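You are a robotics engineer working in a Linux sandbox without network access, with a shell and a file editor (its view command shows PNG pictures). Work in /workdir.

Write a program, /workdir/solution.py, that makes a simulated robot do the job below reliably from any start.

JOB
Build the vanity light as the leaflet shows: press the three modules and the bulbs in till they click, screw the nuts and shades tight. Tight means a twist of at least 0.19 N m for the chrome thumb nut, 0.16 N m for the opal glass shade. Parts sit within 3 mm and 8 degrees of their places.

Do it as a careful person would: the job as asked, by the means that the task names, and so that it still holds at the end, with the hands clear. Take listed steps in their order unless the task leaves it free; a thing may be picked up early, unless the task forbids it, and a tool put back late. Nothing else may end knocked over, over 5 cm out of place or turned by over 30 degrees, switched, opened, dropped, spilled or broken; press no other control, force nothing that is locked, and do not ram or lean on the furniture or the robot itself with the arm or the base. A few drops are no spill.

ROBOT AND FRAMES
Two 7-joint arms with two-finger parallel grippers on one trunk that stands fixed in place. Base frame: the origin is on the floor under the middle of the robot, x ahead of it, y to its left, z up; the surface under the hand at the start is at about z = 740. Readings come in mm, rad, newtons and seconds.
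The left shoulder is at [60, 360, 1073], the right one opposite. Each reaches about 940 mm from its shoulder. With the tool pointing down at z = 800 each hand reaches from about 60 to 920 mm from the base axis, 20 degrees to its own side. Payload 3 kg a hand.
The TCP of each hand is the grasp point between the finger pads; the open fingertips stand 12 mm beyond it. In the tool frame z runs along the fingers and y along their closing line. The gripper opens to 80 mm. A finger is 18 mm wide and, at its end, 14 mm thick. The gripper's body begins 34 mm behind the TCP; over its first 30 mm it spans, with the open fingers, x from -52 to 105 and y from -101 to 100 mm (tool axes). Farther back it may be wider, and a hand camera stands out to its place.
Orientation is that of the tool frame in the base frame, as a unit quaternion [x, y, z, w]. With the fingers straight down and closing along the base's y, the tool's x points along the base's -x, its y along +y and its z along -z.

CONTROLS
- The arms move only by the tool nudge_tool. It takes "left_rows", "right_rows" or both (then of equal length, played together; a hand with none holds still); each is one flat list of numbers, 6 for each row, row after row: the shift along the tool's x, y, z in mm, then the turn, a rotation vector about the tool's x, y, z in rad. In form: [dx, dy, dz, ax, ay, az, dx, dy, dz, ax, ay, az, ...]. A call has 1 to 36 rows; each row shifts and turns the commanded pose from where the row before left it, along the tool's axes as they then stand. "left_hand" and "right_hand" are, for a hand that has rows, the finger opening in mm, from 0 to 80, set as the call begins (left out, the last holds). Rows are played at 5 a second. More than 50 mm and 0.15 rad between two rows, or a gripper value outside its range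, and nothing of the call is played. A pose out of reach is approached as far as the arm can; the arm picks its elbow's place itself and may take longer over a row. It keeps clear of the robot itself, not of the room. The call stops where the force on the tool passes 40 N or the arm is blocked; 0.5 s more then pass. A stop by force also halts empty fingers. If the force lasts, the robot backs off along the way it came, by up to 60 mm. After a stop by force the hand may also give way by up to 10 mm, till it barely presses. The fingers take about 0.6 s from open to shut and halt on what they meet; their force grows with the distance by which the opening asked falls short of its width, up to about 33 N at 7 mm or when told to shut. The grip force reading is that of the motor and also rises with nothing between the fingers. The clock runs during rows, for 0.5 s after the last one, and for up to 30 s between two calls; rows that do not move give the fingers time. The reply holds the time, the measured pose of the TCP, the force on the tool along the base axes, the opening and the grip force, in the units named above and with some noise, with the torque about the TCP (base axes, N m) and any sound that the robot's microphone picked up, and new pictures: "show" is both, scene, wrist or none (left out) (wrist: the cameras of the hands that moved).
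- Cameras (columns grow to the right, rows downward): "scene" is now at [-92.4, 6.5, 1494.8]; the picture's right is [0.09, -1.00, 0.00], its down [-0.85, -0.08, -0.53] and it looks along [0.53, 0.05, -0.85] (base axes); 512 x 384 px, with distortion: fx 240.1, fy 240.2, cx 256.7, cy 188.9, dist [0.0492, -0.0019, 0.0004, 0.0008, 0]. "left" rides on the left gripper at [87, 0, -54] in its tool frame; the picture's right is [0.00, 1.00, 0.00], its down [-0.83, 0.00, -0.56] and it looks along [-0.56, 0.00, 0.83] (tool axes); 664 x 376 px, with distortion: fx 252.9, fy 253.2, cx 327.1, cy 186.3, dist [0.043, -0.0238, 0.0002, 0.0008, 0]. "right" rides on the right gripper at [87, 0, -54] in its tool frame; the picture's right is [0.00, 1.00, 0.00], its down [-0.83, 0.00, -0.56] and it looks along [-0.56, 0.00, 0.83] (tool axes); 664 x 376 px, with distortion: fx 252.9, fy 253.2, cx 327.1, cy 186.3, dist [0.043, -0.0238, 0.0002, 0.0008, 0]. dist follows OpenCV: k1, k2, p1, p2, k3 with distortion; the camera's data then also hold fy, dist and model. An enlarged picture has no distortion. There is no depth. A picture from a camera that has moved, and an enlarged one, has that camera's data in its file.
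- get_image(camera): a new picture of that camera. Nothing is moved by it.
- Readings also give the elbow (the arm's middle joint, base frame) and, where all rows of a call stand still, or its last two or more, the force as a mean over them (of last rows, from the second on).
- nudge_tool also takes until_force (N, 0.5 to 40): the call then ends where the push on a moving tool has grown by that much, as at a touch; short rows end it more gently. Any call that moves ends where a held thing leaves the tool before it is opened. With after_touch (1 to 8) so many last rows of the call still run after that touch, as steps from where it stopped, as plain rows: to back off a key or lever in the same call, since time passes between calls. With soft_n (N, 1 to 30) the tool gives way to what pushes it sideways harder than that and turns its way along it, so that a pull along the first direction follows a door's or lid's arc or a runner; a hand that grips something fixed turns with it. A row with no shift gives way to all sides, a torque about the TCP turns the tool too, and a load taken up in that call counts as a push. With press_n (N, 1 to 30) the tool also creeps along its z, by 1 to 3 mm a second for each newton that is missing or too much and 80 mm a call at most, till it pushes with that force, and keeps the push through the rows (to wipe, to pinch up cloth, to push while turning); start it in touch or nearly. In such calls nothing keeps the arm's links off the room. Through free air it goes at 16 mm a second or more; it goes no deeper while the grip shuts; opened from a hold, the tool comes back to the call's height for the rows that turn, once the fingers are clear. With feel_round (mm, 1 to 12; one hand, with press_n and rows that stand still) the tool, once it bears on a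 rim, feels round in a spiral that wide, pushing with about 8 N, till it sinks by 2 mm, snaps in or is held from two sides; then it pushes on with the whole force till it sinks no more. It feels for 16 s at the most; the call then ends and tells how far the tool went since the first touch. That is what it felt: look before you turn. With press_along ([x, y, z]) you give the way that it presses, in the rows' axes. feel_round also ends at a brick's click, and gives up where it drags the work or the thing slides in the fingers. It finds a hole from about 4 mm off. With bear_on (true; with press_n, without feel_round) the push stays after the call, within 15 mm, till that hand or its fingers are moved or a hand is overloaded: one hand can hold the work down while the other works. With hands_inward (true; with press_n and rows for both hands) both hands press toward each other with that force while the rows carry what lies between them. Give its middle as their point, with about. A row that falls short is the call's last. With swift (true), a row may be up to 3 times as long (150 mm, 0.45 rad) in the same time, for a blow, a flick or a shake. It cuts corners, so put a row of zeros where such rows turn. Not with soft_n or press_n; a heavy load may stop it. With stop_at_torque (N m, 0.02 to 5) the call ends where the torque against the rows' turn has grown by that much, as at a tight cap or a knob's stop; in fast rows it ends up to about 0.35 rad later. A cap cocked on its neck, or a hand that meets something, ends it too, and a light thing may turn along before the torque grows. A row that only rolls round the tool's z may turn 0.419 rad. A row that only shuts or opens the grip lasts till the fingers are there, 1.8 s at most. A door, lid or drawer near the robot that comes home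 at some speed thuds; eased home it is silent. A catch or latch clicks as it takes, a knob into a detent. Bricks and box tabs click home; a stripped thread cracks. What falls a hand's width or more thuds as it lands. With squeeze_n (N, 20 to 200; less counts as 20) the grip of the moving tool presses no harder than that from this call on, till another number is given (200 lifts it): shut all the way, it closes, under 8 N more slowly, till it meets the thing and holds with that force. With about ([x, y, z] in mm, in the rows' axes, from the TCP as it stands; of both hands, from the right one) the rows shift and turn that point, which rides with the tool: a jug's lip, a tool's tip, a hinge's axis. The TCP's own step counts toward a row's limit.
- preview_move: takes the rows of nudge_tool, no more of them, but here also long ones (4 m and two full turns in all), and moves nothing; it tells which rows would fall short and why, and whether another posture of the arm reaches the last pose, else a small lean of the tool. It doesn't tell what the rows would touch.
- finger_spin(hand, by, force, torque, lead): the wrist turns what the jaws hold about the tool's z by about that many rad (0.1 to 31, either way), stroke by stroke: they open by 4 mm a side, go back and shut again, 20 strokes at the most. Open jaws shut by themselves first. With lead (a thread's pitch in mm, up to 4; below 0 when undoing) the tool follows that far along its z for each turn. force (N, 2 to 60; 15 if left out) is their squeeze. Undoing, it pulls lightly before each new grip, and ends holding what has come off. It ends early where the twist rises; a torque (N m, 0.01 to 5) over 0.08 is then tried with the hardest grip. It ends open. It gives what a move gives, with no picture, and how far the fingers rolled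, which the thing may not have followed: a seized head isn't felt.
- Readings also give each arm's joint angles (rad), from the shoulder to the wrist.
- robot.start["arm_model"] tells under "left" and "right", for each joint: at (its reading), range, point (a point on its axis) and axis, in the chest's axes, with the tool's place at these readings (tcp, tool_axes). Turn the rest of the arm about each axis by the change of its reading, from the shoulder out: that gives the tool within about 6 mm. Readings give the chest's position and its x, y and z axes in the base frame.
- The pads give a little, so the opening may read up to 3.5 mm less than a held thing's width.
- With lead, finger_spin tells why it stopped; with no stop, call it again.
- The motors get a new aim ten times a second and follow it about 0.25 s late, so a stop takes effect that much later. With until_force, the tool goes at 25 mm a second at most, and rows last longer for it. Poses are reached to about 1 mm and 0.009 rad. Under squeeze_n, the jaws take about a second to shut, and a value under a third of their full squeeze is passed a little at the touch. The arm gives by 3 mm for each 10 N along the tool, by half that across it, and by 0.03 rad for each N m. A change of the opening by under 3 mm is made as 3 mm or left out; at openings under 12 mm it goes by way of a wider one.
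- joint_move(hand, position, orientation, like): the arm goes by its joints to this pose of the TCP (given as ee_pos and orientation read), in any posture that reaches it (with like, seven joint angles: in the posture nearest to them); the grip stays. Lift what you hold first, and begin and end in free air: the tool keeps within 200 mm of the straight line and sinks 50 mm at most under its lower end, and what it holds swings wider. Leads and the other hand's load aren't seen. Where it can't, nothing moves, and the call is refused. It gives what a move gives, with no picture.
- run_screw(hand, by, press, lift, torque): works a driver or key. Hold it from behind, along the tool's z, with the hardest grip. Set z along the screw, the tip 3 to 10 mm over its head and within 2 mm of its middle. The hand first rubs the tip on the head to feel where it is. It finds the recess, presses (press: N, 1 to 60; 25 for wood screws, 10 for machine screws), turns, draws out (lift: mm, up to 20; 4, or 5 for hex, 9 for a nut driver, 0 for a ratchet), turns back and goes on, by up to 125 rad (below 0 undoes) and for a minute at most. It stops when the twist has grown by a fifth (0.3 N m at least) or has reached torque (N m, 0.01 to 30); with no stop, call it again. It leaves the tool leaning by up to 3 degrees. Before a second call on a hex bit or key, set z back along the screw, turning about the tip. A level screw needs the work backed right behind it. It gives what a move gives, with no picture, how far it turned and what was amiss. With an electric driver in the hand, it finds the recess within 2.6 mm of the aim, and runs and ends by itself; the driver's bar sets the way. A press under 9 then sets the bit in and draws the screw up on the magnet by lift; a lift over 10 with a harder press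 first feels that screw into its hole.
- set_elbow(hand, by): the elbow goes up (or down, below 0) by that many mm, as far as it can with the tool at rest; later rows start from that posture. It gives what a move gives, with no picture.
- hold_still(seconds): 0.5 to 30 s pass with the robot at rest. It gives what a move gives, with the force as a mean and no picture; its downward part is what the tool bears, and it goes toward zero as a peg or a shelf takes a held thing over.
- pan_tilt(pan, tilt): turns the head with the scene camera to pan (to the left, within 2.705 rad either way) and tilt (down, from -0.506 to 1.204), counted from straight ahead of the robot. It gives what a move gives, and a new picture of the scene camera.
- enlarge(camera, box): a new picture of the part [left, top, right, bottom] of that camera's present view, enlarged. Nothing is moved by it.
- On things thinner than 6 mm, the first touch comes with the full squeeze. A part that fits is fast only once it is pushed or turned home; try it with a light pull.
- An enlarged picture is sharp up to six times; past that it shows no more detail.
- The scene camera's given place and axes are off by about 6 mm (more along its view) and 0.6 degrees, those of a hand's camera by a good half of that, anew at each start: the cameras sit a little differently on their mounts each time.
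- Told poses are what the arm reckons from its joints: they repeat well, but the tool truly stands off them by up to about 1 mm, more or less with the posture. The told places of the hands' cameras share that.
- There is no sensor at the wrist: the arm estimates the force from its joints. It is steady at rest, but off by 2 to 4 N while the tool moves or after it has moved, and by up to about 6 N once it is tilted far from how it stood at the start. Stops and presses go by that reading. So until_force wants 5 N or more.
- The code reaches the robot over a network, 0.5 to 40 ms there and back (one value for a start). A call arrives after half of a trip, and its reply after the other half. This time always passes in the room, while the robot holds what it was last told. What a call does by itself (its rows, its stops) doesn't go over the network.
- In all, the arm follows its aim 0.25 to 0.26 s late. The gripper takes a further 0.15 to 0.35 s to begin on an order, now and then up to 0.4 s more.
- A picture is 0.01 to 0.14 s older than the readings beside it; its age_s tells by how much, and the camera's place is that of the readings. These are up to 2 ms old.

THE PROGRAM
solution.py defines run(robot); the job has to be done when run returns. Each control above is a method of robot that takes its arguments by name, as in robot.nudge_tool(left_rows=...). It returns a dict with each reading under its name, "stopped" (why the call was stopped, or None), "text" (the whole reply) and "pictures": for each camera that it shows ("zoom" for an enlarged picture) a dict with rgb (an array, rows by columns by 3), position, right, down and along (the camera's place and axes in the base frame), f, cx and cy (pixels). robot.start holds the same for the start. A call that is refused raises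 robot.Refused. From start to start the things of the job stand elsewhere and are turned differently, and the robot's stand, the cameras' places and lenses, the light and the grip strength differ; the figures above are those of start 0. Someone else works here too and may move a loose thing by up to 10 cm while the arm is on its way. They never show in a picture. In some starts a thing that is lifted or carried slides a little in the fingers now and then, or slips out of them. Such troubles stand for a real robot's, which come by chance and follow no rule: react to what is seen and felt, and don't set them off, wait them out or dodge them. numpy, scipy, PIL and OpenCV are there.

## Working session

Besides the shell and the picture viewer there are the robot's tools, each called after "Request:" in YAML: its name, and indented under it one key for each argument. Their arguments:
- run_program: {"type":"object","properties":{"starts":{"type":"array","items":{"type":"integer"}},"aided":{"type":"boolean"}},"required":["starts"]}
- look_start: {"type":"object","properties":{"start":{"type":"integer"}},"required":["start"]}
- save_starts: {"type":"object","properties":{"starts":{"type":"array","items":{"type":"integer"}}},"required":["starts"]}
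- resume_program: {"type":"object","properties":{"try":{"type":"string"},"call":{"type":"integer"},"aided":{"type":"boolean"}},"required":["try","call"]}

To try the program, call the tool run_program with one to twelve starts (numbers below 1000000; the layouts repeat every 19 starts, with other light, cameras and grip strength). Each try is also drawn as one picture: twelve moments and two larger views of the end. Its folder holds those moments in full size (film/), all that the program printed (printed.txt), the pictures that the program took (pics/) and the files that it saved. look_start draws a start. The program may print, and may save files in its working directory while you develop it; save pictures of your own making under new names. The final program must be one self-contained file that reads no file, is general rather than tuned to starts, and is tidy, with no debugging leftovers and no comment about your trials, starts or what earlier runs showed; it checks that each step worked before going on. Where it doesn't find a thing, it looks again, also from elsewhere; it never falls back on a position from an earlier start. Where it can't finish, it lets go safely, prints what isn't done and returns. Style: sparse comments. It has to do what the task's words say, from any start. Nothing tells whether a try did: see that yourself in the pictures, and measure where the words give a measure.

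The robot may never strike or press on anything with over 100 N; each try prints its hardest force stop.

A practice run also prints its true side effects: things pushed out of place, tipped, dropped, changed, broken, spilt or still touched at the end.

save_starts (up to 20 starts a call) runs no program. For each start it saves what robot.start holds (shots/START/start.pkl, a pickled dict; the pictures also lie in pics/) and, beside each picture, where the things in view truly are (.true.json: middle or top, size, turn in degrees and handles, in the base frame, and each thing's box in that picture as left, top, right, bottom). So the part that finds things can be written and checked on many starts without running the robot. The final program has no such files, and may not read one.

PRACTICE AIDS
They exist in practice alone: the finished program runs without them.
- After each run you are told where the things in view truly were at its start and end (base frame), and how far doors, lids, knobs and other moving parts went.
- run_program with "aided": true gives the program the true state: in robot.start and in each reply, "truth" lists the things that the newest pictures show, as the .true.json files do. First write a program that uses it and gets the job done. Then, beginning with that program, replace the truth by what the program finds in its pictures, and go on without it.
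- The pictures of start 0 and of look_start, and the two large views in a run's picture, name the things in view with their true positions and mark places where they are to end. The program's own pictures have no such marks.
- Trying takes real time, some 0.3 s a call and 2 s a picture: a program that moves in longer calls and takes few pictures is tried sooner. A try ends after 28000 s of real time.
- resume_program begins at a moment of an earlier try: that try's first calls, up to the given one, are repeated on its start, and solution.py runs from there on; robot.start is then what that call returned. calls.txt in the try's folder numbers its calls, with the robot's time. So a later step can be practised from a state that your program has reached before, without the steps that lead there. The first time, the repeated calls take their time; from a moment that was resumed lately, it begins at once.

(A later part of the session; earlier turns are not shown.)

```bash
cd /workdir/dev; cat p2_motion.py p3_bench.py
```

```text
# ---------------------------------------------------------------- arms

CAMERA = np.array([87.0, 0.0, -54.0])
CAMERA_AXES = np.array([[0, 1, 0], [-0.827, 0, -0.563], [-0.563, 0, 0.827]]).T
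FINGERTIP = 12.0
RING_WALL, WALL_RADIUS, WALL_DEPTH = 10.9, 16.4, 5.5  # as flat fingers meet a ring's wall
LINKS = np.array([(0, 0, 0), (0, 0, 0), (82.5, 0, 316), (-82.5, 0, 384), (0, 0, 0), (-88, 0, 207), (0, 0, 0)])
JOINT_RANGES = np.array([(-2.8, 2.8), (-1.7, 1.7), (-2.8, 2.8), (0.1, 3.1), (-2.8, 2.8), (0.05, 2.6), (-3.6, 2.03)])
STRETCH = 215, 708
WRIST_ROLLS = np.radians(np.linspace(-226, 134, 121))
PALM = np.vstack([solid((-23, 23), (-101, 101), (-34, -40)), solid((-31, 31), (-101, 101), (-42, -95)),
                  solid((-52, -28), (-18, 18), (-44, -84)), solid((78, 112), (-23, 23), (-45, -82)),
                  lathe(*[(-back, 55) for back in range(100, 300, 28)])])
FINGER = np.vstack([solid((-half, half), (0, thick), (z, z), 6)
                    for z, half, thick in ((12, 9, 14), (2, 9, 15), (-8, 10, 17), (-20, 12, 22), (-32, 14, 27))])


@dataclass(frozen=True, eq=False)
class Pose:
    """A place of the TCP. The camera trails the yaw; a positive tilt lowers its side."""
    pos: np.ndarray
    yaw: float = 0.0
    tilt: float = 0.0

    @cached_property
    def axes(self):
        ahead, (c, s, _) = heading(self.yaw), heading(self.tilt)
        return np.array([-ahead * c - UP * s, heading(self.yaw + 90), ahead * s - UP * c]).T

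    def world(self, points):
        return points @ self.axes.T + self.pos

    def at(self, z):
        return replace(self, pos=at_height(self.pos, z))

    def raised(self, by):
        return self.at(self.pos[2] + by)

    def by_point(self, point):
        """The pose that brings a point of the tool frame to where the TCP is now."""
        return replace(self, pos=self.world(-np.asarray(point)))

    def toward(self, other, step, bend):
        """Poses on the way to another, at most step and bend apart."""
        turns = wrap(other.yaw - self.yaw), other.tilt - self.tilt
        n = max(math.ceil(max(math.dist(self.pos, other.pos) / step, math.hypot(*turns) / bend) - 1e-6), 1)
        return [Pose(self.pos + (other.pos - self.pos) * t, self.yaw + turns[0] * t, self.tilt + turns[1] * t)
                for t in np.linspace(0, 1, n + 1)[1:]]


@dataclass
class Load:
    """A held thing, with its middle and axes in the tool frame."""
    thing: Thing
    offset: np.ndarray
    axes: np.ndarray
    gap: float = 0.0

    @classmethod
    def taken(cls, thing, pose):
        x, y, z = (thing.pos - pose.pos) @ pose.axes
        by_wall = thing.kind == "ring" and y < -12
        return cls(thing, np.array((0, -WALL_RADIUS, z) if by_wall else (x, 0, z)),
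                   pose.axes.T @ turn([0, 0, thing.yaw - wrap(thing.yaw - pose.yaw, 90)]))

    @property
    def points(self):
        return self.thing.form.body @ self.axes.T + self.offset


def hand_points(opening, load=None):
    finger = FINGER + (0, opening / 2, 0)
    return np.vstack([PALM, finger, finger * (1, -1, 1)] + ([load.points] if load else []))


class Arm:
    def __init__(self, robot, name):
        self.robot, self.name = robot, name
        self.side = 1 if name == "left" else -1
        self.shoulder = np.array(robot.start["chest position"]) + (60, 360 * self.side, 0)
        self.home = Pose(np.array([400.0, 450.0 * self.side, 1380.0]))
        self.lens = {key: robot.start["pictures"][name][key] for key in ("f", "cx", "cy")}
        self.frame = np.array(robot.start["pictures"][name]["rgb"].shape[1::-1])
        self.mount, self.calibrated, self.green = np.zeros(6), False, None
        self.load, self.sounds = None, []
        self.reply = robot.start
        self.aim = self.sensed()
        self.update(1.0)

    def read(self, key):
        return self.reply[f"{self.name}_{key}"]

    @property
    def gap(self):
        return self.read("finger_gap")

    def sensed(self):
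        return np.array(self.read("ee_pos"), float), Rotation.from_quat(self.read("orientation")).as_matrix()

    @staticmethod
    def as_pose(pos, axes):
        yaw = wrap(bearing(axes[:, 1]) - 90)
        return Pose(pos, yaw, math.degrees(math.atan2(axes[:, 2] @ heading(yaw), -axes[2, 2])))

    @property
    def pose(self):
        return self.as_pose(*self.aim)

    @property
    def actual(self):
        return self.as_pose(*self.sensed())

    def update(self, share):
        """Draws the believed aim toward the readings, so that the next move makes up for the error."""
        (pos, axes), (aim, aimed) = self.sensed(), self.aim
        push = self.read("force")[2]
        pos = pos - UP * (0.33 * push if push > 4 else 0)
        self.aim = aim + share * (pos - aim), aimed @ turn(share * twist(aimed.T @ axes))

    def tool_at(self, angles):
        pos, axes = self.shoulder, np.eye(3)
        for joint, (angle, link) in enumerate(zip(np.degrees(angles), LINKS)):
            axes = axes @ turn((0, angle, 0) if joint % 2 else (0, 0, -self.side * angle))
            pos = pos + axes @ link
        return pos, axes

    def postures(self, pose, rolls):
        """Elbow-up joint angles for given rolls of the wrist, their stretch, and their skew from the pose."""
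        x, y, z = pose.axes.T
        cos, sin = np.cos(rolls)[:, None], self.side * np.sin(rolls)[:, None]
        pin, outward = cos * y - sin * x, -cos * x - sin * y
        wrist = pose.pos - LINKS[5, 2] * z + LINKS[5, 0] * outward - self.shoulder
        stretch, (upper, fore) = np.linalg.norm(wrist, axis=1), np.linalg.norm(LINKS[2:4], axis=1)
        azimuth, slope = np.arctan2(wrist[:, 1], wrist[:, 0]), np.arccos(wrist[:, 2] / stretch)
        lean, droop = (slope + sign * np.arccos(np.clip((a * a + stretch ** 2 - b * b) / (2 * a * stretch), -1, 1))
                       - math.atan2(link[0], link[2])
                       for sign, a, b, link in ((-1, upper, fore, LINKS[2]), (1, fore, upper, LINKS[3])))
        level = np.c_[-np.sin(azimuth), np.cos(azimuth), 0 * azimuth]
        forearm = np.c_[np.sin(droop) * np.cos(azimuth), np.sin(droop) * np.sin(azimuth), np.cos(droop)]
        swivel = np.arctan2((np.cross(pin, level) * forearm).sum(1), (pin * level).sum(1))
        bend = np.arctan2((forearm * outward).sum(1), forearm @ z)
        angles = np.c_[-self.side * azimuth, lean, 0 * lean, droop - lean, self.side * swivel, bend, rolls]
        return angles, stretch, (forearm * pin).sum(1)

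    def posture(self, pose):
        """The joint angles for a pose, and how far inside the arm's reach it lies; below 0 it is outside."""
        skew = self.postures(pose, WRIST_ROLLS)[2]
        roots = [np.interp(0, *zip(*sorted(zip(skew[k:k + 2], WRIST_ROLLS[k:k + 2]))))
                 for k in np.flatnonzero(skew[:-1] * skew[1:] <= 0)]
        angles, stretch, _ = self.postures(pose, np.array(roots or [WRIST_ROLLS[0]]))
        spare = np.minimum(angles - JOINT_RANGES[:, 0], JOINT_RANGES[:, 1] - angles).min(1)
        ease = np.min([170 * spare, stretch - STRETCH[0], STRETCH[1] - stretch], 0)
        return angles[ease.argmax()], ease.max()

    def ease(self, pose):
        """How far inside the arm's reach a pose and the way down to it lie."""
        beyond = math.dist(pose.world(-LINKS[5] * UP), self.shoulder) + LINKS[5, 0] - STRETCH[1]
        if beyond > 0:
            return -beyond
        return min(self.posture(pose.at(z))[1] for z in {max(pose.pos[2], level) for level in (0, 880, 980)})

    def rows(self, poses, step, bend):
        rows, last, (pos, axes) = [], self.pose, self.aim
        for pose in poses:
            for p in last.toward(pose, step, bend):
                rotation = twist(axes.T @ p.axes)
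                n = math.ceil(np.linalg.norm(rotation) / (1.1 * bend) + 1e-9)
                for _ in range(n):
                    rows.append(np.r_[(p.pos - pos) @ axes / n, np.radians(rotation) / n])
                    axes = axes @ turn(rotation / n)
                pos, axes = p.pos, p.axes
            last = pose
        return rows

    def call(self, control, **arguments):
        self.reply = control(**arguments)
        if self.reply.get("heard"):
            self.sounds.append(str(self.reply["heard"]))
        return self.reply["stopped"]

    def move(self, *poses, step=44.0, rest=1, opening=None, **options):
        """Goes through poses in straight lines. Returns why it stopped early, if it did."""
        rows = self.rows(poses, step, 7.5) + [np.zeros(6)] * rest
        if opening is not None:
            options[f"{self.name}_hand"] = float(np.clip(opening, 0, 80))
        stopped = None
        while rows and not stopped:
            options[f"{self.name}_rows"], rows = np.ravel(rows[:36]).tolist(), rows[36:]
            stopped = self.call(self.robot.nudge_tool, **options)
        if poses:
            self.aim = poses[-1].pos, poses[-1].axes
        miss = math.dist(self.aim[0], self.sensed()[0])
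        self.update(1.0 if stopped or miss > 2 or "press_n" in options else 0.6 if poses else 0.0)
        self.check_load(stopped)
        return stopped

    def check_load(self, stopped):
        if self.load and ("left the tool" in (stopped or "") or self.gap < self.load.gap - 4):
            kind, self.load = self.load.thing.kind, None
            raise Trouble(f"the {kind} slipped out of the fingers")

    def nudge(self, *rows):
        """Plays rows in the tool's own axes."""
        stopped = self.call(self.robot.nudge_tool, **{f"{self.name}_rows": np.ravel(rows).tolist()})
        self.update(1.0)
        self.check_load(stopped)
        return stopped

    def go(self, *poses, **options):
        """A move through free air."""
        stopped = self.move(*poses, **options)
        if stopped or math.dist(poses[-1].pos, self.actual.pos) > 15:
            raise Trouble(f"the {self.name} arm did not get through: {stopped or 'out of reach'}")

    def creep(self, pose, step=5.0, force=7.0):
        """Moves slowly to a pose and tells whether the tool touched something on the way."""
        return bool(self.move(pose, step=step, until_force=force))

    def swing(self, postures):
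        """Goes by the joints through postures. Tells whether the robot found a way."""
        for angles in postures:
            pos, axes = self.tool_at(angles)
            try:
                stopped = self.call(self.robot.joint_move, hand=self.name, position=pos.tolist(),
                                    orientation=Rotation.from_matrix(axes).as_quat().tolist(), like=angles.tolist())
            except self.robot.Refused:
                return False
            self.update(1.0)
            self.check_load(stopped)
            if stopped:
                raise Trouble(f"the {self.name} arm did not get through: {stopped}")
        return True

    def grip(self, opening):
        self.move(opening=opening, rest=3)

    def feel(self, radius, force):
        """Feels round for the hole that the held part has missed."""
        self.move(rest=4, press_n=force, feel_round=radius)

    def press(self, most=33.0):
        """Presses down harder and harder, and tells whether something clicked."""
        for _ in range(14):
            if self.nudge((0, 0, 1.5, 0, 0, 0)) or self.clicked or self.read("force")[2] > most:
                break
        self.nudge((0, 0, -0.3 * max(self.read("force")[2] - 2, 0), 0, 0, 0), np.zeros(6))
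        return self.clicked

    @property
    def clicked(self):
        return any("snap" in sound or "click" in sound for sound in self.sounds)

    def spin(self, angle, lead, torque):
        """Turns the held part along its thread. Returns the turn in rad and whether the torque was reached."""
        self.load = None
        stopped = self.call(self.robot.finger_spin, hand=self.name, by=angle, force=20, torque=torque, lead=lead)
        self.update(1.0)
        return abs(self.reply.get("fingers rolled", 0.0)), "rose to the torque" in (stopped or "")

    def roll(self, angle):
        """Turns the tool about its z and returns the twist against it."""
        n = math.ceil(abs(angle) / 0.14)
        self.nudge(*[(0, 0, 0, 0, 0, angle / n)] * n, np.zeros(6), np.zeros(6))
        return self.read("ft_torque")[2]

    def wring(self, enough, step):
        """Turns the part between the open fingers on with the hardest grip. Returns the highest twist met."""
        opening, highest = self.gap, 0.0
        self.roll(-0.7)
        idle = np.mean([self.roll(step) for _ in range(3)])
        self.grip(0)
        for _ in range(12):
            highest = max(highest, self.roll(step) - idle)
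            if highest >= enough:
                break
        self.grip(opening)
        return highest

    def snap(self, point, zoom, show_load=False):
        """An enlarged picture around a point, with the hand's own parts masked."""
        pos, axes = self.sensed()
        ray = ((point - pos) @ axes - CAMERA) @ CAMERA_AXES
        half = self.frame / 2 / max(zoom, 1.01)
        middle = ray[:2] / ray[2] * self.lens["f"] + (self.lens["cx"], self.lens["cy"])
        middle = np.clip(middle, half, self.frame - half)
        reply = self.robot.enlarge(camera=self.name, box=np.abs(np.r_[middle - half, middle + half].round(2)).tolist())
        view = View(reply["pictures"]["zoom"], self.mount, self.green)
        if self.green is None:
            self.green = view.green
        inner = self.gap / 2 - (0 if show_load else 2)
        finger = np.vstack([block((-11, 11), (inner, inner + 19), (13.5, -8)),
                            block((-15, 15), (inner, inner + 34), (-34,))])
        hidden = [finger, finger * (1, -1, 1)] + ([self.load.points] if self.load and not show_load else [])
        for points in hidden:
            view.hide(points @ axes.T + pos)
        return view


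# ---------------------------------------------------------------- the table

MARGINS = (2, 4, 6, 10, 16, 24)
TENT_SLOPE, TENT_HEIGHT, WALL_HEIGHT = 3.2, 275, 2000
PEDESTALS = [lathe((0, 100), (TABLE + 450, 100)) + (60, y, 0) for y in (-360, 360)]


def disc_kernel(radius):
    size = 2 * round(radius / CELL) + 1
    return cv2.getStructuringElement(cv2.MORPH_ELLIPSE, (size, size))


def morph(mask, operation, radius):
    return cv2.morphologyEx(np.uint8(mask), operation, disc_kernel(radius)) > 0


def cell_index(points):
    return tuple(np.clip(cell_of(points).round().astype(int), 0, np.array(GRID) - 1).T)


def footprint(points):
    mask = np.zeros(GRID, np.uint8)
    cv2.fillConvexPoly(mask, hull(cell_of(points)[:, ::-1]).round().astype(np.int32), 1)
    return mask > 0


class Relief:
    """The heights of all that stands on the table, grown sideways by several margins."""

    def __init__(self, heights):
        self.heights = heights
        self.grown = {margin: cv2.dilate(heights, disc_kernel(margin)) for margin in MARGINS}

    def clearance(self, points, margin):
        heights = self.grown[margin][cell_index(points)]
        return float(np.min(points[:, 2] - TABLE - heights - (heights > 0) * min(margin / 2, 6)))

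    def room(self, points):
        """The widest margin that the points keep."""
        kept = 0
        for margin in MARGINS:
            if self.clearance(points, margin) < 1:
                break
            kept = margin
        return kept


class Bench:
    """What is known of the table: the lamp, the loose parts, and the heights of everything else."""

    def __init__(self):
        self.lamp, self.covered, self.open_sockets = None, False, list(SOCKETS)
        self.posts = [(along, 13, SOCKET_TOP) for along in SOCKETS] + [(along, 4, STUD_TOP) for along in STUDS]
        self.things, self.wanted = [], {kind: COUNTS.get(kind, 1) for kind in FORMS if kind not in ("base", "lamp")}
        self.top, self.stale, self.lamp_astray = np.zeros(GRID, bool), True, True
        self.clutter, self.tall = np.zeros(GRID, np.float32), np.zeros(GRID, bool)

    def lamp_blocks(self, margin=0.0):
        if self.lamp is None:
            return []
        slabs = [(220, 35, TABLE + 6), (210, 28, COVER_TOP) if self.covered else (130, 18, TABLE + 13)]
        shapes = [block((-a - margin, a + margin), (-b - margin, b + margin), (TABLE, top)) for a, b, top in slabs]
        shapes += [lathe((TABLE, r + margin), (top, r + margin)) + (along, 0, 0) for along, r, top in self.posts]
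        return [shape @ turn([0, 0, self.lamp.yaw]).T + at_height(self.lamp.pos, 0) for shape in shapes]

    def relief(self, without=None):
        """All but one thing. Once that has proved hard to grip, unrecognised blotches are left out too."""
        depth = np.cumsum(cv2.dilate(np.uint8(self.tall), np.ones((1, 41), np.uint8)), 0, np.float32) * CELL
        tent = np.minimum(15 + TENT_SLOPE * depth, TENT_HEIGHT)
        bold = without is not None and without.failures > 1
        heights = np.where(self.tall, tent, self.clutter * (self.clutter < 50) if bold else self.clutter)
        if self.top.any():
            beside, behind = ~self.top.any(0), np.flatnonzero(self.top.any(1))[-1] + 10
            heights[:, beside] = heights[behind:] = WALL_HEIGHT
        for body in PEDESTALS + self.lamp_blocks() + [t.body() for t in self.things if t is not without]:
            heights = np.maximum(heights, footprint(body) * np.float32(body[:, 2].max() - TABLE))
        return Relief(heights)

    def read_view(self, view):
        """The cells that a view shows as bare, as oak rack, as taken by something unknown, and at all."""
        unknown = view.valid.copy()
        for body in self.lamp_blocks(4) + [t.body(4) for t in self.things]:
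            view.fill(unknown, body, 0)
        unknown *= cv2.GaussianBlur(view.glaring * (1 - unknown), (0, 0), 16) < 0.02
        table = view.map("table")
        images = table * view.valid, view.map("oak") * unknown, (1 - table) * unknown, view.valid
        return [view.flat(image, TABLE + 2) > 0.6 for image in images]

    @staticmethod
    def levels(oak, taken):
        oak = morph(morph(oak, cv2.MORPH_OPEN, 2), cv2.MORPH_CLOSE, 7)
        other = taken & ~morph(oak, cv2.MORPH_DILATE, 4)
        unknown = morph(other, cv2.MORPH_OPEN, 7) | morph(other & ~morph(oak, cv2.MORPH_DILATE, 12), cv2.MORPH_OPEN, 4)
        return np.float32(np.select([unknown, morph(oak, cv2.MORPH_ERODE, 10), oak], [55, 26, 5.5], 0))

    def chart(self, views):
        """Maps the whole table from views that cover it."""
        bare, oak, taken, _ = np.any([self.read_view(view) for view in views], 0)
        self.top = footprint(np.argwhere(morph(bare, cv2.MORPH_OPEN, 10)) * CELL + CORNER)
        inner = morph(self.top, cv2.MORPH_ERODE, 8)
        self.clutter = self.levels(oak & ~bare & inner, taken & ~bare & inner)
        unknown, behind = self.clutter > 50, np.maximum.accumulate(inner, 0) & ~inner
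        _, labels = cv2.connectedComponents(np.uint8(unknown))
        wide = morph(unknown | behind, cv2.MORPH_OPEN, 44) & morph(unknown, cv2.MORPH_OPEN, 20)
        self.tall = np.isin(labels, labels[wide]) & morph(wide, cv2.MORPH_DILATE, 100)

    def refresh(self, view, point, radius):
        """Maps the table anew around a point."""
        _, oak, taken, seen = self.read_view(view)
        inner = morph(self.top, cv2.MORPH_ERODE, 8)
        near = seen & footprint(lathe((0, radius)) + point) & ~morph(self.tall, cv2.MORPH_DILATE, 4)
        self.clutter[near] = self.levels(oak & inner, taken & inner)[near]

    def gap_to_lamp(self, thing):
        local = np.abs((thing.pos - self.lamp.pos) @ turn([0, 0, self.lamp.yaw]))
        return math.hypot(max(local[0] - SOCKETS[-1], 0), local[1])

    def bears(self, points):
        return bool(self.top[cell_index(points)].all())

    def free_for(self, thing):
        """Whether a sighting can be a loose part: on the table, and not a piece of something known."""
        if not self.top[cell_index(thing.body())].any() or self.tall[cell_index(thing.pos)]:
            return False
        return not any(other.covers(thing.pos, 3) for other in [self.lamp] + self.things)

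    def list_things(self, views):
        self.things = []
        for kind, count in self.wanted.items():
            seen = [thing for view in views for thing in detect(view, kind)] if count else []
            seen.sort(key=lambda thing: -thing.score)
            for thing in seen:
                if len(self.of_kind(kind)) < count and thing.score > 0.45 and self.free_for(thing):
                    self.things.append(thing)

    def of_kind(self, kind):
        return [thing for thing in self.things if thing.kind == kind]

    def forget(self, thing):
        self.things = [other for other in self.things if other is not thing]

    def note(self, view, kind, point, radius):
        """Replaces the parts of a kind around a point by those that the view shows; returns the nearest."""
        stale = [t for t in self.of_kind(kind) if span(t.pos, point) < radius]
        self.things = [t for t in self.things if t not in stale]
        found = []
        for thing in detect(view, kind):
            if thing.score > 0.45 and span(thing.pos, point) < radius and self.free_for(thing):
                thing.failures = sum(t.failures for t in stale if span(t.pos, thing.pos) < 25)
                self.things.append(thing)
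                found.append(thing)
        return min(found, key=lambda thing: span(thing.pos, point), default=None)

    def blotches(self):
        """The middles of small things that are seen but not recognised."""
        _, _, stats, middles = cv2.connectedComponentsWithStats(np.uint8(self.clutter > 50))
        areas = stats[:, cv2.CC_STAT_AREA] * CELL ** 2
        return [cell_place(i, j, TABLE + 10) for (j, i), area in zip(middles, areas) if 150 < area < 9000]

    def free_places(self, relief, thing):
        """Places to put a thing down, the handiest first."""
        space = cv2.distanceTransform(np.uint8(relief.heights == 0), cv2.DIST_L2, 3) * CELL
        edge = cv2.distanceTransform(np.uint8(self.top), cv2.DIST_L2, 3) * CELL
        radius = min(thing.form.size[0] / 2, 45)
        places = []
        for i, j in product(range(0, GRID[0], 15), range(0, GRID[1], 15)):
            if space[i, j] > radius + 18 and edge[i, j] > radius + 40:
                place = cell_place(i, j, TABLE)
                cost = 0.2 * span(place, thing.pos) + 0.1 * span(place, self.lamp.pos)
                places.append((cost - min(space[i, j], 80) - 0.5 * min(edge[i, j], 130), place))
        return [place for _, place in sorted(places, key=lambda entry: entry[0])]
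```

```bash
cd /workdir/dev; cat p4_cell.py
```

```text
# ---------------------------------------------------------------- looking, picking, putting down

STATIONS = {"left": ((600, 320, -10, 100), (320, 320, -20, 45)),
            "right": ((320, -370, -20, 45), (600, -370, -10, 100), (600, -10, -10, 100), (320, -10, -20, 45))}
FROM_ABOVE = ((0, -18), (0.3, -5), (0.6, 10))
FROM_ASIDE = ((0.7, 0), (0.8, 15))
GRIP_OVER_TOP = {"cover": -1, "nut": -0.5, "ring": FINGERTIP - WALL_DEPTH, "bulb": -2.5, "shade": -10}
ANY_TURN = range(0, 360, 15)
LOW_WAYS = [(24, TABLE + height) for height in (50, 95, 140)]  # margin, floor
HIGH_WAYS = [(margin, TABLE + height) for margin in (24, 10, 2) for height in (170, 240, 310)]


@dataclass
class Plan:
    """A grip, and where the part is put down again if it first has to be moved or turned over."""
    arm: Arm
    grip: Pose
    width: float
    opening: float
    room: float
    worth: float
    place: Pose = None
    after: Thing = None


class Cell:
    """Both arms and what they know of the table."""

    def __init__(self, robot):
        self.arms = Arm(robot, "left"), Arm(robot, "right")
        self.bench = Bench()
        self.surveys, self.missed = 0, []
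        self.carried, self.reference = None, None

    def other(self, arm):
        return self.arms[arm is self.arms[0]]

    @staticmethod
    def routes(arm, start, end, free):
        """Ways by the joints from one posture to another on which the tool's every pose is free."""
        def between(postures, step):
            return [a + (b - a) * t for a, b in zip(postures, postures[1:])
                    for t in np.linspace(0, 1, int(np.abs(b - a)[:6].max() / step + abs(b - a)[6] / step / 6) + 2)[1:]]

        def drawn_in(angles):
            pose = arm.as_pose(*arm.tool_at(angles))
            near = arm.shoulder + 400 * heading(bearing(pose.pos - arm.shoulder))
            return arm.posture(replace(pose, pos=at_height(near, pose.pos[2] + 30)))[0]

        first, last = drawn_in(start), drawn_in(end)
        for vias in ([], [(first + last) / 2], [first, last]):
            if all(free(*arm.tool_at(angles)) for angles in between([start, *vias, end], 0.04)):
                yield between([start, *vias, end], 1.3)

    def travel(self, arm, targets, opening=None, alone=True):
        """Rises, swings across and comes down to the first of the targets to which there is a way.

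        A load is carried as low as the things on the table allow.
        """
        def lifted(pose):
            return pose.raised(max(floor - pose.world(hand)[:, 2].min(), 0))

        def free(pos, axes):
            points = hand @ axes.T + pos
            return points[:, 2].min() > min(floor - 30, TABLE + 130) and relief.clearance(points, margin) > margin

        if alone:
            self.park(self.other(arm))
        targets = [target for target in islice(targets, 6) if arm.ease(target) > -3]
        hand, relief = hand_points(max(arm.gap, opening or 0), arm.load), self.bench.relief()
        for (margin, floor), target in product(LOW_WAYS * bool(arm.load) + HIGH_WAYS, targets):
            end, ease = arm.posture(lifted(target))
            if ease < -3 or not free(*arm.tool_at(end)):
                continue
            if lifted(arm.pose).pos[2] > arm.pose.pos[2] + 5 and arm.move(lifted(arm.pose), step=25):
                raise Trouble(f"the {arm.name} hand met something as it rose")
            if any(map(arm.swing, self.routes(arm, np.array(arm.read("joint angles")), end, free))):
                arm.go(target, step=25, opening=opening)
                return target
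        raise NoWay(f"the {arm.name} arm has no way to its goal")

    def park(self, arm):
        if math.dist(arm.pose.pos, arm.home.pos) > 30:
            self.travel(arm, [arm.home], alone=False)

    def roomy(self, arm, poses):
        """Those of the poses that the arm reaches with room to spare, in their order."""
        relief, hand = self.bench.relief(), hand_points(arm.gap, arm.load)
        return (pose for pose in poses if arm.ease(pose) > 8 and relief.clearance(pose.world(hand), 16) > 5)

    def look(self, arm, point, height, zoom, yaw, spread=180, leans=FROM_ABOVE):
        options = []
        for (back, tilt), turned, higher in product(leans, range(-spread, spread + 1, 30), (0, 70, 150)):
            eye = point + (height + higher) * (UP - back * heading(yaw + turned))
            options.append((400 * back + 2 * higher + 0.5 * abs(turned),
                            Pose(eye, yaw + turned, tilt).by_point(CAMERA)))
        options.sort(key=lambda entry: entry[0])
        self.travel(arm, self.roomy(arm, [pose for _, pose in options]))
        return arm.snap(point, zoom * math.dist(arm.pose.world(CAMERA), point) / height)

    def overview(self):
        """Pictures of the whole table, each time from slightly different places."""
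        shift = ((0, 0), (-40, 60), (30, -60))[self.surveys % 3]
        self.surveys += 1
        views = []
        for arm in self.arms:
            for x, y, tilt, ahead in STATIONS[arm.name]:
                eye = np.array([x + shift[0], y + shift[1], 1140.0])
                self.travel(arm, [Pose(eye, 0, tilt).by_point(CAMERA)], 80)
                views.append((arm, arm.snap(at_height(eye + (ahead, 0, 0), TABLE), 1.4)))
        return views

    def find_lamp(self, views):
        bench = self.bench
        seen = [thing for view in views for thing in detect(view, "lamp" if bench.covered else "base")]
        if bench.lamp:
            seen = [thing for thing in seen if span(thing.pos, bench.lamp.pos) < 130]
        if not seen:
            raise Trouble("the lamp's base is not in sight")
        thing = max(seen, key=lambda thing: thing.score)
        yaw = bench.lamp.yaw + wrap(thing.yaw - bench.lamp.yaw, 180) if bench.lamp else thing.yaw
        bench.lamp = Thing(FORMS["base"][0], at_height(thing.pos, TABLE + 3), yaw)

    def calibrate(self, arm):
        lamp = self.bench.lamp
        views = []
        for turned, z in ((0, 930), (0, 840), (170, 840), (170, 930)):
            pose = Pose(lamp.point(0, z), wrap(lamp.yaw - 90, 180) - arm.side * turned)
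            nearer = [replace(pose, pos=pose.pos + (0, arm.side * by, 0)) for by in (0, 50, 100)]
            self.travel(arm, [p for p in nearer if arm.ease(p) > 0])
            views.append(arm.snap(lamp.point(0, SOCKET_TOP), 1.3))
        arm.mount, lamp = calibrate(views, lamp)
        self.bench.lamp = max(lamp, replace(lamp, yaw=wrap(lamp.yaw + 180)), key=partial(red_frame, views))
        arm.calibrated = True

    def survey(self):
        """Finds the lamp and the loose parts, and maps the table."""
        sights = self.overview()
        views = [view for _, view in sights]
        if self.bench.lamp_astray:
            self.find_lamp(views)
        for arm in reversed(self.arms):
            if not arm.calibrated:
                self.calibrate(arm)
        for arm, view in sights:
            view.remount(arm.mount)
        self.bench.things = []
        self.bench.chart(views)
        self.bench.list_things(views)
        self.bench.chart(views)
        self.bench.stale = self.bench.lamp_astray = False

    def measure_lamp(self, arm, along):
        """Corrects the lamp's place by the socket tops, as this arm sees them, and keeps a picture of it."""
        bench, lamp = self.bench, self.bench.lamp
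        for first, reach in ((0.6 * along, 9), (0.3 * along, 30)):
            poses = [Pose(lamp.point(u, z) + 35 * heading(lamp.yaw + turned), lamp.yaw + turned)
                     for u in (first, first + 70 * arm.side, first + 140 * arm.side)
                     for turned in (-90, 90) for z in (930, 970)]
            pose = self.travel(arm, self.roomy(arm, poses), 80)
            close, wide = arm.snap(lamp.point(first, SOCKET_TOP), 1.3), arm.snap(lamp.pos, 1)
            for view in (close, wide):
                found = find_sockets(view, lamp, bench.open_sockets, along, reach)
                if found:
                    bench.lamp, self.reference = found, (arm, pose, wide, found)
                    return
        bench.stale = bench.lamp_astray = True
        raise Trouble("the sockets are not where they were")

    def sight(self, arm, kind, point, yaw):
        """Measures the part at a point from close by; looks around if it has gone."""
        height, zoom, radius = (300, 1.0, 120) if kind == "cover" else (190, 2.0, 45)
        for toward, leans in ((yaw, FROM_ABOVE), (yaw, FROM_ABOVE), (yaw if kind == "cover" else 0, FROM_ABOVE[1:])):
            view = self.look(arm, point, height, zoom, toward, leans=leans)
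            thing = self.bench.note(view, kind, point, radius)
            self.bench.refresh(view, point, 130)
            if thing and span(thing.pos, point) < 25:
                return self.read_label(arm, thing, view) if kind in MODULES else thing
            if not thing:
                view = self.look(arm, point, 380, 1.3, 0, leans=leans)
                thing = self.bench.note(view, kind, point, 170)
                self.bench.refresh(view, point, 170)
            if thing:
                point = thing.pos
            elif not any(span(point, blotch) < 40 for blotch in self.bench.blotches()):
                break
        return None

    def read_label(self, arm, thing, view):
        """Finds a module's printed face. One that does not lie flat gets a yaw with that face on its left."""
        length, width, height = np.array(thing.form.size) / 2
        across = heading(thing.yaw) * length
        if thing.form.rest == "flat":
            thing.face_up = print_on(view, thing.pos + UP * height, across, heading(thing.yaw + 90) * width) > 0.22
            return thing
        if abs(wrap(thing.yaw - 90 - bearing(thing.pos - arm.shoulder) + 45 * arm.side)) > 90:
            thing.yaw += 180
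        view = self.look(arm, thing.pos, 140, 4, thing.yaw - 90, 30, FROM_ASIDE)
        if print_on(view, thing.pos + heading(thing.yaw + 90) * width, across, UP * height) < 0.4:
            thing.yaw += 180
        return thing

    def grips(self, thing, relief, arms, turns, tilts=(0,), ahead=0.0, z=None, spares=(16, 9)):
        """The grips on a thing that are in reach and have room. A ring is taken by its wall, to keep it round."""
        by_wall = thing.kind == "ring" and z is None
        if z is None:
            lying_shade = thing.kind == "shade" and thing.form.rest == "side"
            z = max(thing.top + GRIP_OVER_TOP.get(thing.kind, 4) - 10 * lying_shade, TABLE + 14)
        if by_wall:
            spares, tilts = (8,), [tilt for tilt in tilts if abs(tilt) < 20]
        for arm, turned, tilt, higher in product(arms, turns, tilts, (0,) if by_wall else (0, 3.8)):
            yaw, skew = thing.yaw + turned, abs(wrap(turned, 90)) if thing.form.period else 0
            width = RING_WALL if by_wall else thing.form.size[0 if abs(wrap(turned, 180)) > 45 else 1]
            place = thing.pos + ahead * heading(yaw) + by_wall * WALL_RADIUS * heading(yaw + 90)
            grip = Pose(at_height(place, z + higher), yaw, tilt)
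            ease = min(arm.ease(grip), 40)
            for spare in spares if ease > 3 else ():
                opening = (width + 18 * heading(skew)[1]) / heading(skew)[0] + spare
                room = opening <= 80 and relief.room(grip.world(hand_points(opening)))
                if room:
                    worth = min(room, 12) + 0.4 * spare + ease / 5 - 2.5 * higher - abs(tilt - tilts[0]) / 2
                    worth -= span(arm.shoulder, grip.pos) / 80 + abs(wrap(yaw)) / 100 + skew / 4 + width / 8
                    worth -= 10 * sum(p.arm is arm and span(p.grip.pos, grip.pos) < 15
                                      and abs(wrap(p.grip.yaw - yaw)) < 25 for p in self.missed)
                    yield Plan(arm, grip, width, opening, room, worth)

    def offers(self, thing, relief, wanted):
        """Grips by which a thing can be fitted, or else be turned the right way up."""
        if thing.kind == "shade" and thing.form.rest == "side":
            return self.grips(thing, relief, self.arms, (0,), (20, 10), -22)
        if thing.kind in MODULES and not (thing.form.rest == "flat" and thing.face_up):
            return self.grips(thing, relief, self.arms, (-90,), (25, 18), -3, max(thing.pos[2] + 5, TABLE + 16.5))
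        if thing.kind == "nut" and thing.form.rest == "side":
            return self.grips(thing, relief, self.arms, (-90,), (25, 18, 10), -1, thing.pos[2] + 5)
        if thing.form.rest == "upturned":
            return self.grips(thing, relief, self.arms, ANY_TURN, (28, 25), -4, TABLE + 16.5)
        return wanted(thing, relief)

    def places(self, arm, load, grip, tilt, opening, relief):
        """Poses in which a load stands on a free part of the table."""
        hand = hand_points(opening, load)
        turns = sorted(range(-180, 180, 30), key=abs)
        for place, turned in product(self.bench.free_places(relief, load.thing)[:200], turns):
            pose = Pose(place, grip.yaw + turned, tilt).by_point(load.offset)
            pose = pose.raised(TABLE - pose.world(load.points)[:, 2].min())
            if (relief.room(pose.raised(4).world(hand)) >= 16 and self.bench.bears(pose.world(load.points))
                    and arm.ease(pose) > 25):
                yield pose

    def choose(self, thing, wanted, looker):
        """The best next move for a thing."""
        relief = self.bench.relief(without=thing)

        def best(plans):
            return sorted(plans, key=lambda plan: -plan.worth - 6 * (plan.arm is looker))[:6]

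        def put_down(plan, tilt, form):
            load, tipped = Load.taken(thing, plan.grip), tilt != plan.grip.tilt
            for place in self.places(plan.arm, load, plan.grip, tilt, plan.opening, relief):
                after = Thing(form, at_height(place.world(load.offset), TABLE + form.size[2] / 2),
                              place.yaw + (90 if tipped else thing.yaw - plan.grip.yaw), face_up=tipped or thing.face_up)
                if any(p.room >= 10 and p.arm.ease(p.grip) > 25 for p in self.offers(after, relief, wanted)):
                    return replace(plan, place=place, after=after)
            return None

        for plan in best(self.offers(thing, relief, wanted)):
            if not plan.grip.tilt:
                return plan
            tilt = {"shade": plan.grip.tilt * 0.8 - 86, "nut": -52}.get(thing.kind, -49)
            rest = "side" if thing.form.rest == "upturned" else "flat"
            plan = put_down(plan, tilt, next(form for form in FORMS[thing.kind] if form.rest == rest))
            if plan:
                return plan
        turns = [turned for turned in ANY_TURN if abs(wrap(turned, 90)) < (10 if thing.kind == "cover" else 40)]
        for plan in best(self.grips(thing, relief, self.arms, turns, (0, 15, -15, 30, -30))):
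            plan = put_down(plan, plan.grip.tilt, thing.form)
            if plan:
                return plan
        thing.failures += 1
        self.shove(thing, wanted, relief)
        raise Trouble(f"there was no room to grip the {thing.kind}")

    def shove(self, thing, wanted, relief):
        """Pushes a thing with shut fingers to where there is room to grip it."""
        fingers, body, options = hand_points(0), thing.body(), []
        for way, length in product(range(0, 360, 15), (50, 90, 130)):
            step = heading(thing.yaw + way)
            if any(relief.clearance(body + UP * 6 + step * by, 2) < 0 for by in np.arange(25, length + 1, 12)):
                continue
            behind = at_height(thing.pos - step * (np.max((thing.pos - body) @ step) + 20),
                               TABLE + max(14, thing.form.size[2] / 2 + 6))
            for arm, turned in product(self.arms, range(0, 360, 90)):
                poses = [Pose(behind + step * by, thing.yaw + way + turned) for by in np.linspace(0, length + 8, 5)]
                room = min(relief.room(pose.world(fingers)) for pose in poses)
                if room > 2 and min(arm.ease(poses[0]), arm.ease(poses[-1])) > 10:
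                    worth = min(room, 10) - length / 20 - abs(wrap(way, 180)) / 10 - span(arm.shoulder, behind) / 100
                    options.append((worth, arm, poses, replace(thing, pos=thing.pos + step * length)))
        for _, arm, poses, after in sorted(options, key=lambda option: -option[0])[:40]:
            if self.bench.bears(after.body(30)) and any(plan.room > 4 for plan in self.offers(after, relief, wanted)):
                self.travel(arm, [poses[0].at(thing.top + 30)], 0)
                if not arm.creep(poses[0]):
                    arm.creep(poses[-1], 4, 12)
                    thing.pos = after.pos
                return

    def leads(self, kind, wanted):
        """Where to look for a part, the likeliest first: (arm, point, yaw)."""
        def nearest(point):
            return min(self.arms, key=lambda arm: span(arm.shoulder, point))

        for again in (False, True):
            if again:
                self.survey()
            ranked = []
            for thing in self.bench.of_kind(kind):
                plans = self.offers(thing, self.bench.relief(without=thing), wanted)
                plan = max(plans, key=lambda plan: plan.worth, default=None)
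                arm = plan.arm if plan else nearest(thing.pos)
                yaw = thing.yaw + 90 if kind == "cover" else plan.grip.yaw if plan else 0
                worth = 100 * (thing.form.rest == "flat") - 150 * thing.failures - self.bench.gap_to_lamp(thing)
                ranked.append((-worth, (arm, thing.pos, yaw)))
            yield from (lead for _, lead in sorted(ranked, key=lambda entry: entry[0]))
            yield from ((nearest(point), point, 0) for point in self.bench.blotches()[:6])

    def locate(self, kind, wanted):
        for arm, point, yaw in self.leads(kind, wanted):
            with suppress(NoWay):
                thing = self.sight(arm, kind, point, yaw)
                if thing:
                    plan = self.choose(thing, wanted, arm)
                    if plan.arm is arm:
                        return thing, plan
                    yaw = thing.yaw + 90 if kind == "cover" else plan.grip.yaw
                    thing = self.sight(plan.arm, kind, thing.pos, yaw)
                    if thing:
                        return thing, self.choose(thing, wanted, plan.arm)
        raise Trouble(f"no {kind} is in sight")

    def fetch(self, kind, wanted, along):
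        """Picks up a part by one of the wanted grips, after moving it or turning it over if need be.

        The arm that is to fit it first measures the lamp at that place.
        """
        for _ in range(6):
            thing, plan = self.locate(kind, wanted)
            fitter = self.other(plan.arm) if kind == "bulb" and not plan.place else plan.arm
            self.measure_lamp(fitter, 0 if plan.place else along)
            self.pick(thing, plan)
            if not plan.place:
                return plan.arm
            self.put_down(plan.arm, [plan.place], plan.after)
            self.carried = None
        raise Trouble(f"the {kind} would not lie handily")

    def pick(self, thing, plan):
        arm, grip = plan.arm, plan.grip
        thing.failures += 1
        self.missed.append(plan)
        self.travel(arm, [grip.at(thing.top + 34)], plan.opening)
        view = arm.snap(thing.pos, 2)
        if share_inside(view, thing.form.colour, thing.form.pieces, turn([0, 0, thing.yaw]), thing.pos) < 0.3:
            raise Trouble(f"the {thing.kind} has been moved")
        if arm.creep(grip.raised(8)) or arm.creep(grip, 3):
            raise Trouble(f"the fingers met something on their way to the {thing.kind}")
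        load = Load.taken(thing, arm.actual)
        arm.grip(0)
        if abs(arm.gap + 1.2 - plan.width) > 2.6:
            arm.grip(plan.opening)
            raise Trouble(f"the fingers did not close on the {thing.kind}")
        arm.load, self.carried = replace(load, gap=arm.gap), thing.kind
        self.missed.pop()
        self.bench.forget(thing)
        arm.go(grip.raised(25), step=12)

    def put_down(self, arm, places, after):
        place = self.travel(arm, (place.raised(20) for place in places)).raised(-20)
        arm.creep(place.raised(-6), 3)
        middle = arm.actual.world(arm.load.offset)
        self.let_go(arm, 26 if after.kind == "shade" else 14)
        self.bench.things.append(replace(after, pos=at_height(middle, TABLE + after.form.size[2] / 2)))

    @staticmethod
    def let_go(arm, spare=10):
        arm.load = None
        arm.grip(arm.gap + spare)
        arm.move(arm.pose.raised(40), step=15)

    def put_aside(self, arm):
        load = arm.load
        upright_bulb = load.thing.kind == "bulb" and abs(load.axes[2, 0]) > 0.7
        tilt = -50 if upright_bulb else math.degrees(math.atan2(load.axes[0, 2], -load.axes[2, 2]))
        self.put_down(arm, self.places(arm, load, arm.pose, tilt, arm.gap + 14, self.bench.relief()), load.thing)

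    def stray(self, kind):
        """A part that lies on the lamp or against it and did not when the lamp was last measured; or None."""
        bench, (arm, pose, before, then) = self.bench, self.reference
        self.travel(arm, [pose], 80)
        view = arm.snap(bench.lamp.pos, 1)
        bench.lamp = find_sockets(view, bench.lamp, bench.open_sockets, 0, 14) or bench.lamp
        level = COVER_TOP if bench.covered else TABLE + 13
        changed = changes(before, then, view, bench.lamp, level)
        return (find_stray(view, changed, kind, level, partial(bench.lamp.covers, margin=-3))
                or find_stray(view, changed, kind, TABLE, partial(bench.lamp.covers, margin=25)))

    def take_away(self, thing):
        """Moves a part whose place is only roughly known to a free part of the table. Tells whether it tried."""
        turns = [turned for turned in ANY_TURN if not thing.form.period or abs(wrap(turned, 180)) < 20]
        z, relief = max(thing.top - thing.form.size[2] + 14.5, thing.top - 18), self.bench.relief()
        for ahead, higher in ((0, 0), (7, 8)):
            plans = list(self.grips(thing, relief, self.arms, turns, ahead=ahead, z=z + higher, spares=(30, 20, 10)))
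            if plans:
                break
        else:
            return False
        plan = max(plans, key=lambda plan: plan.worth)
        arm = plan.arm
        self.missed.append(plan)
        self.travel(arm, [plan.grip.at(thing.top + 45)], plan.opening)
        if arm.creep(plan.grip, 3):
            arm.move(arm.pose.raised(2))
        load = Load.taken(thing, arm.actual)
        arm.grip(34 if thing.kind == "ring" else 0)
        arm.move(arm.pose.raised(6), step=2, rest=3)
        if arm.gap < 5 or arm.read("force")[2] < -9:
            self.let_go(arm, plan.opening - arm.gap)
        else:
            arm.load = load
            arm.go(arm.pose.raised(65 if thing.kind == "shade" else 30), step=10)
            self.put_aside(arm)
        return True
```

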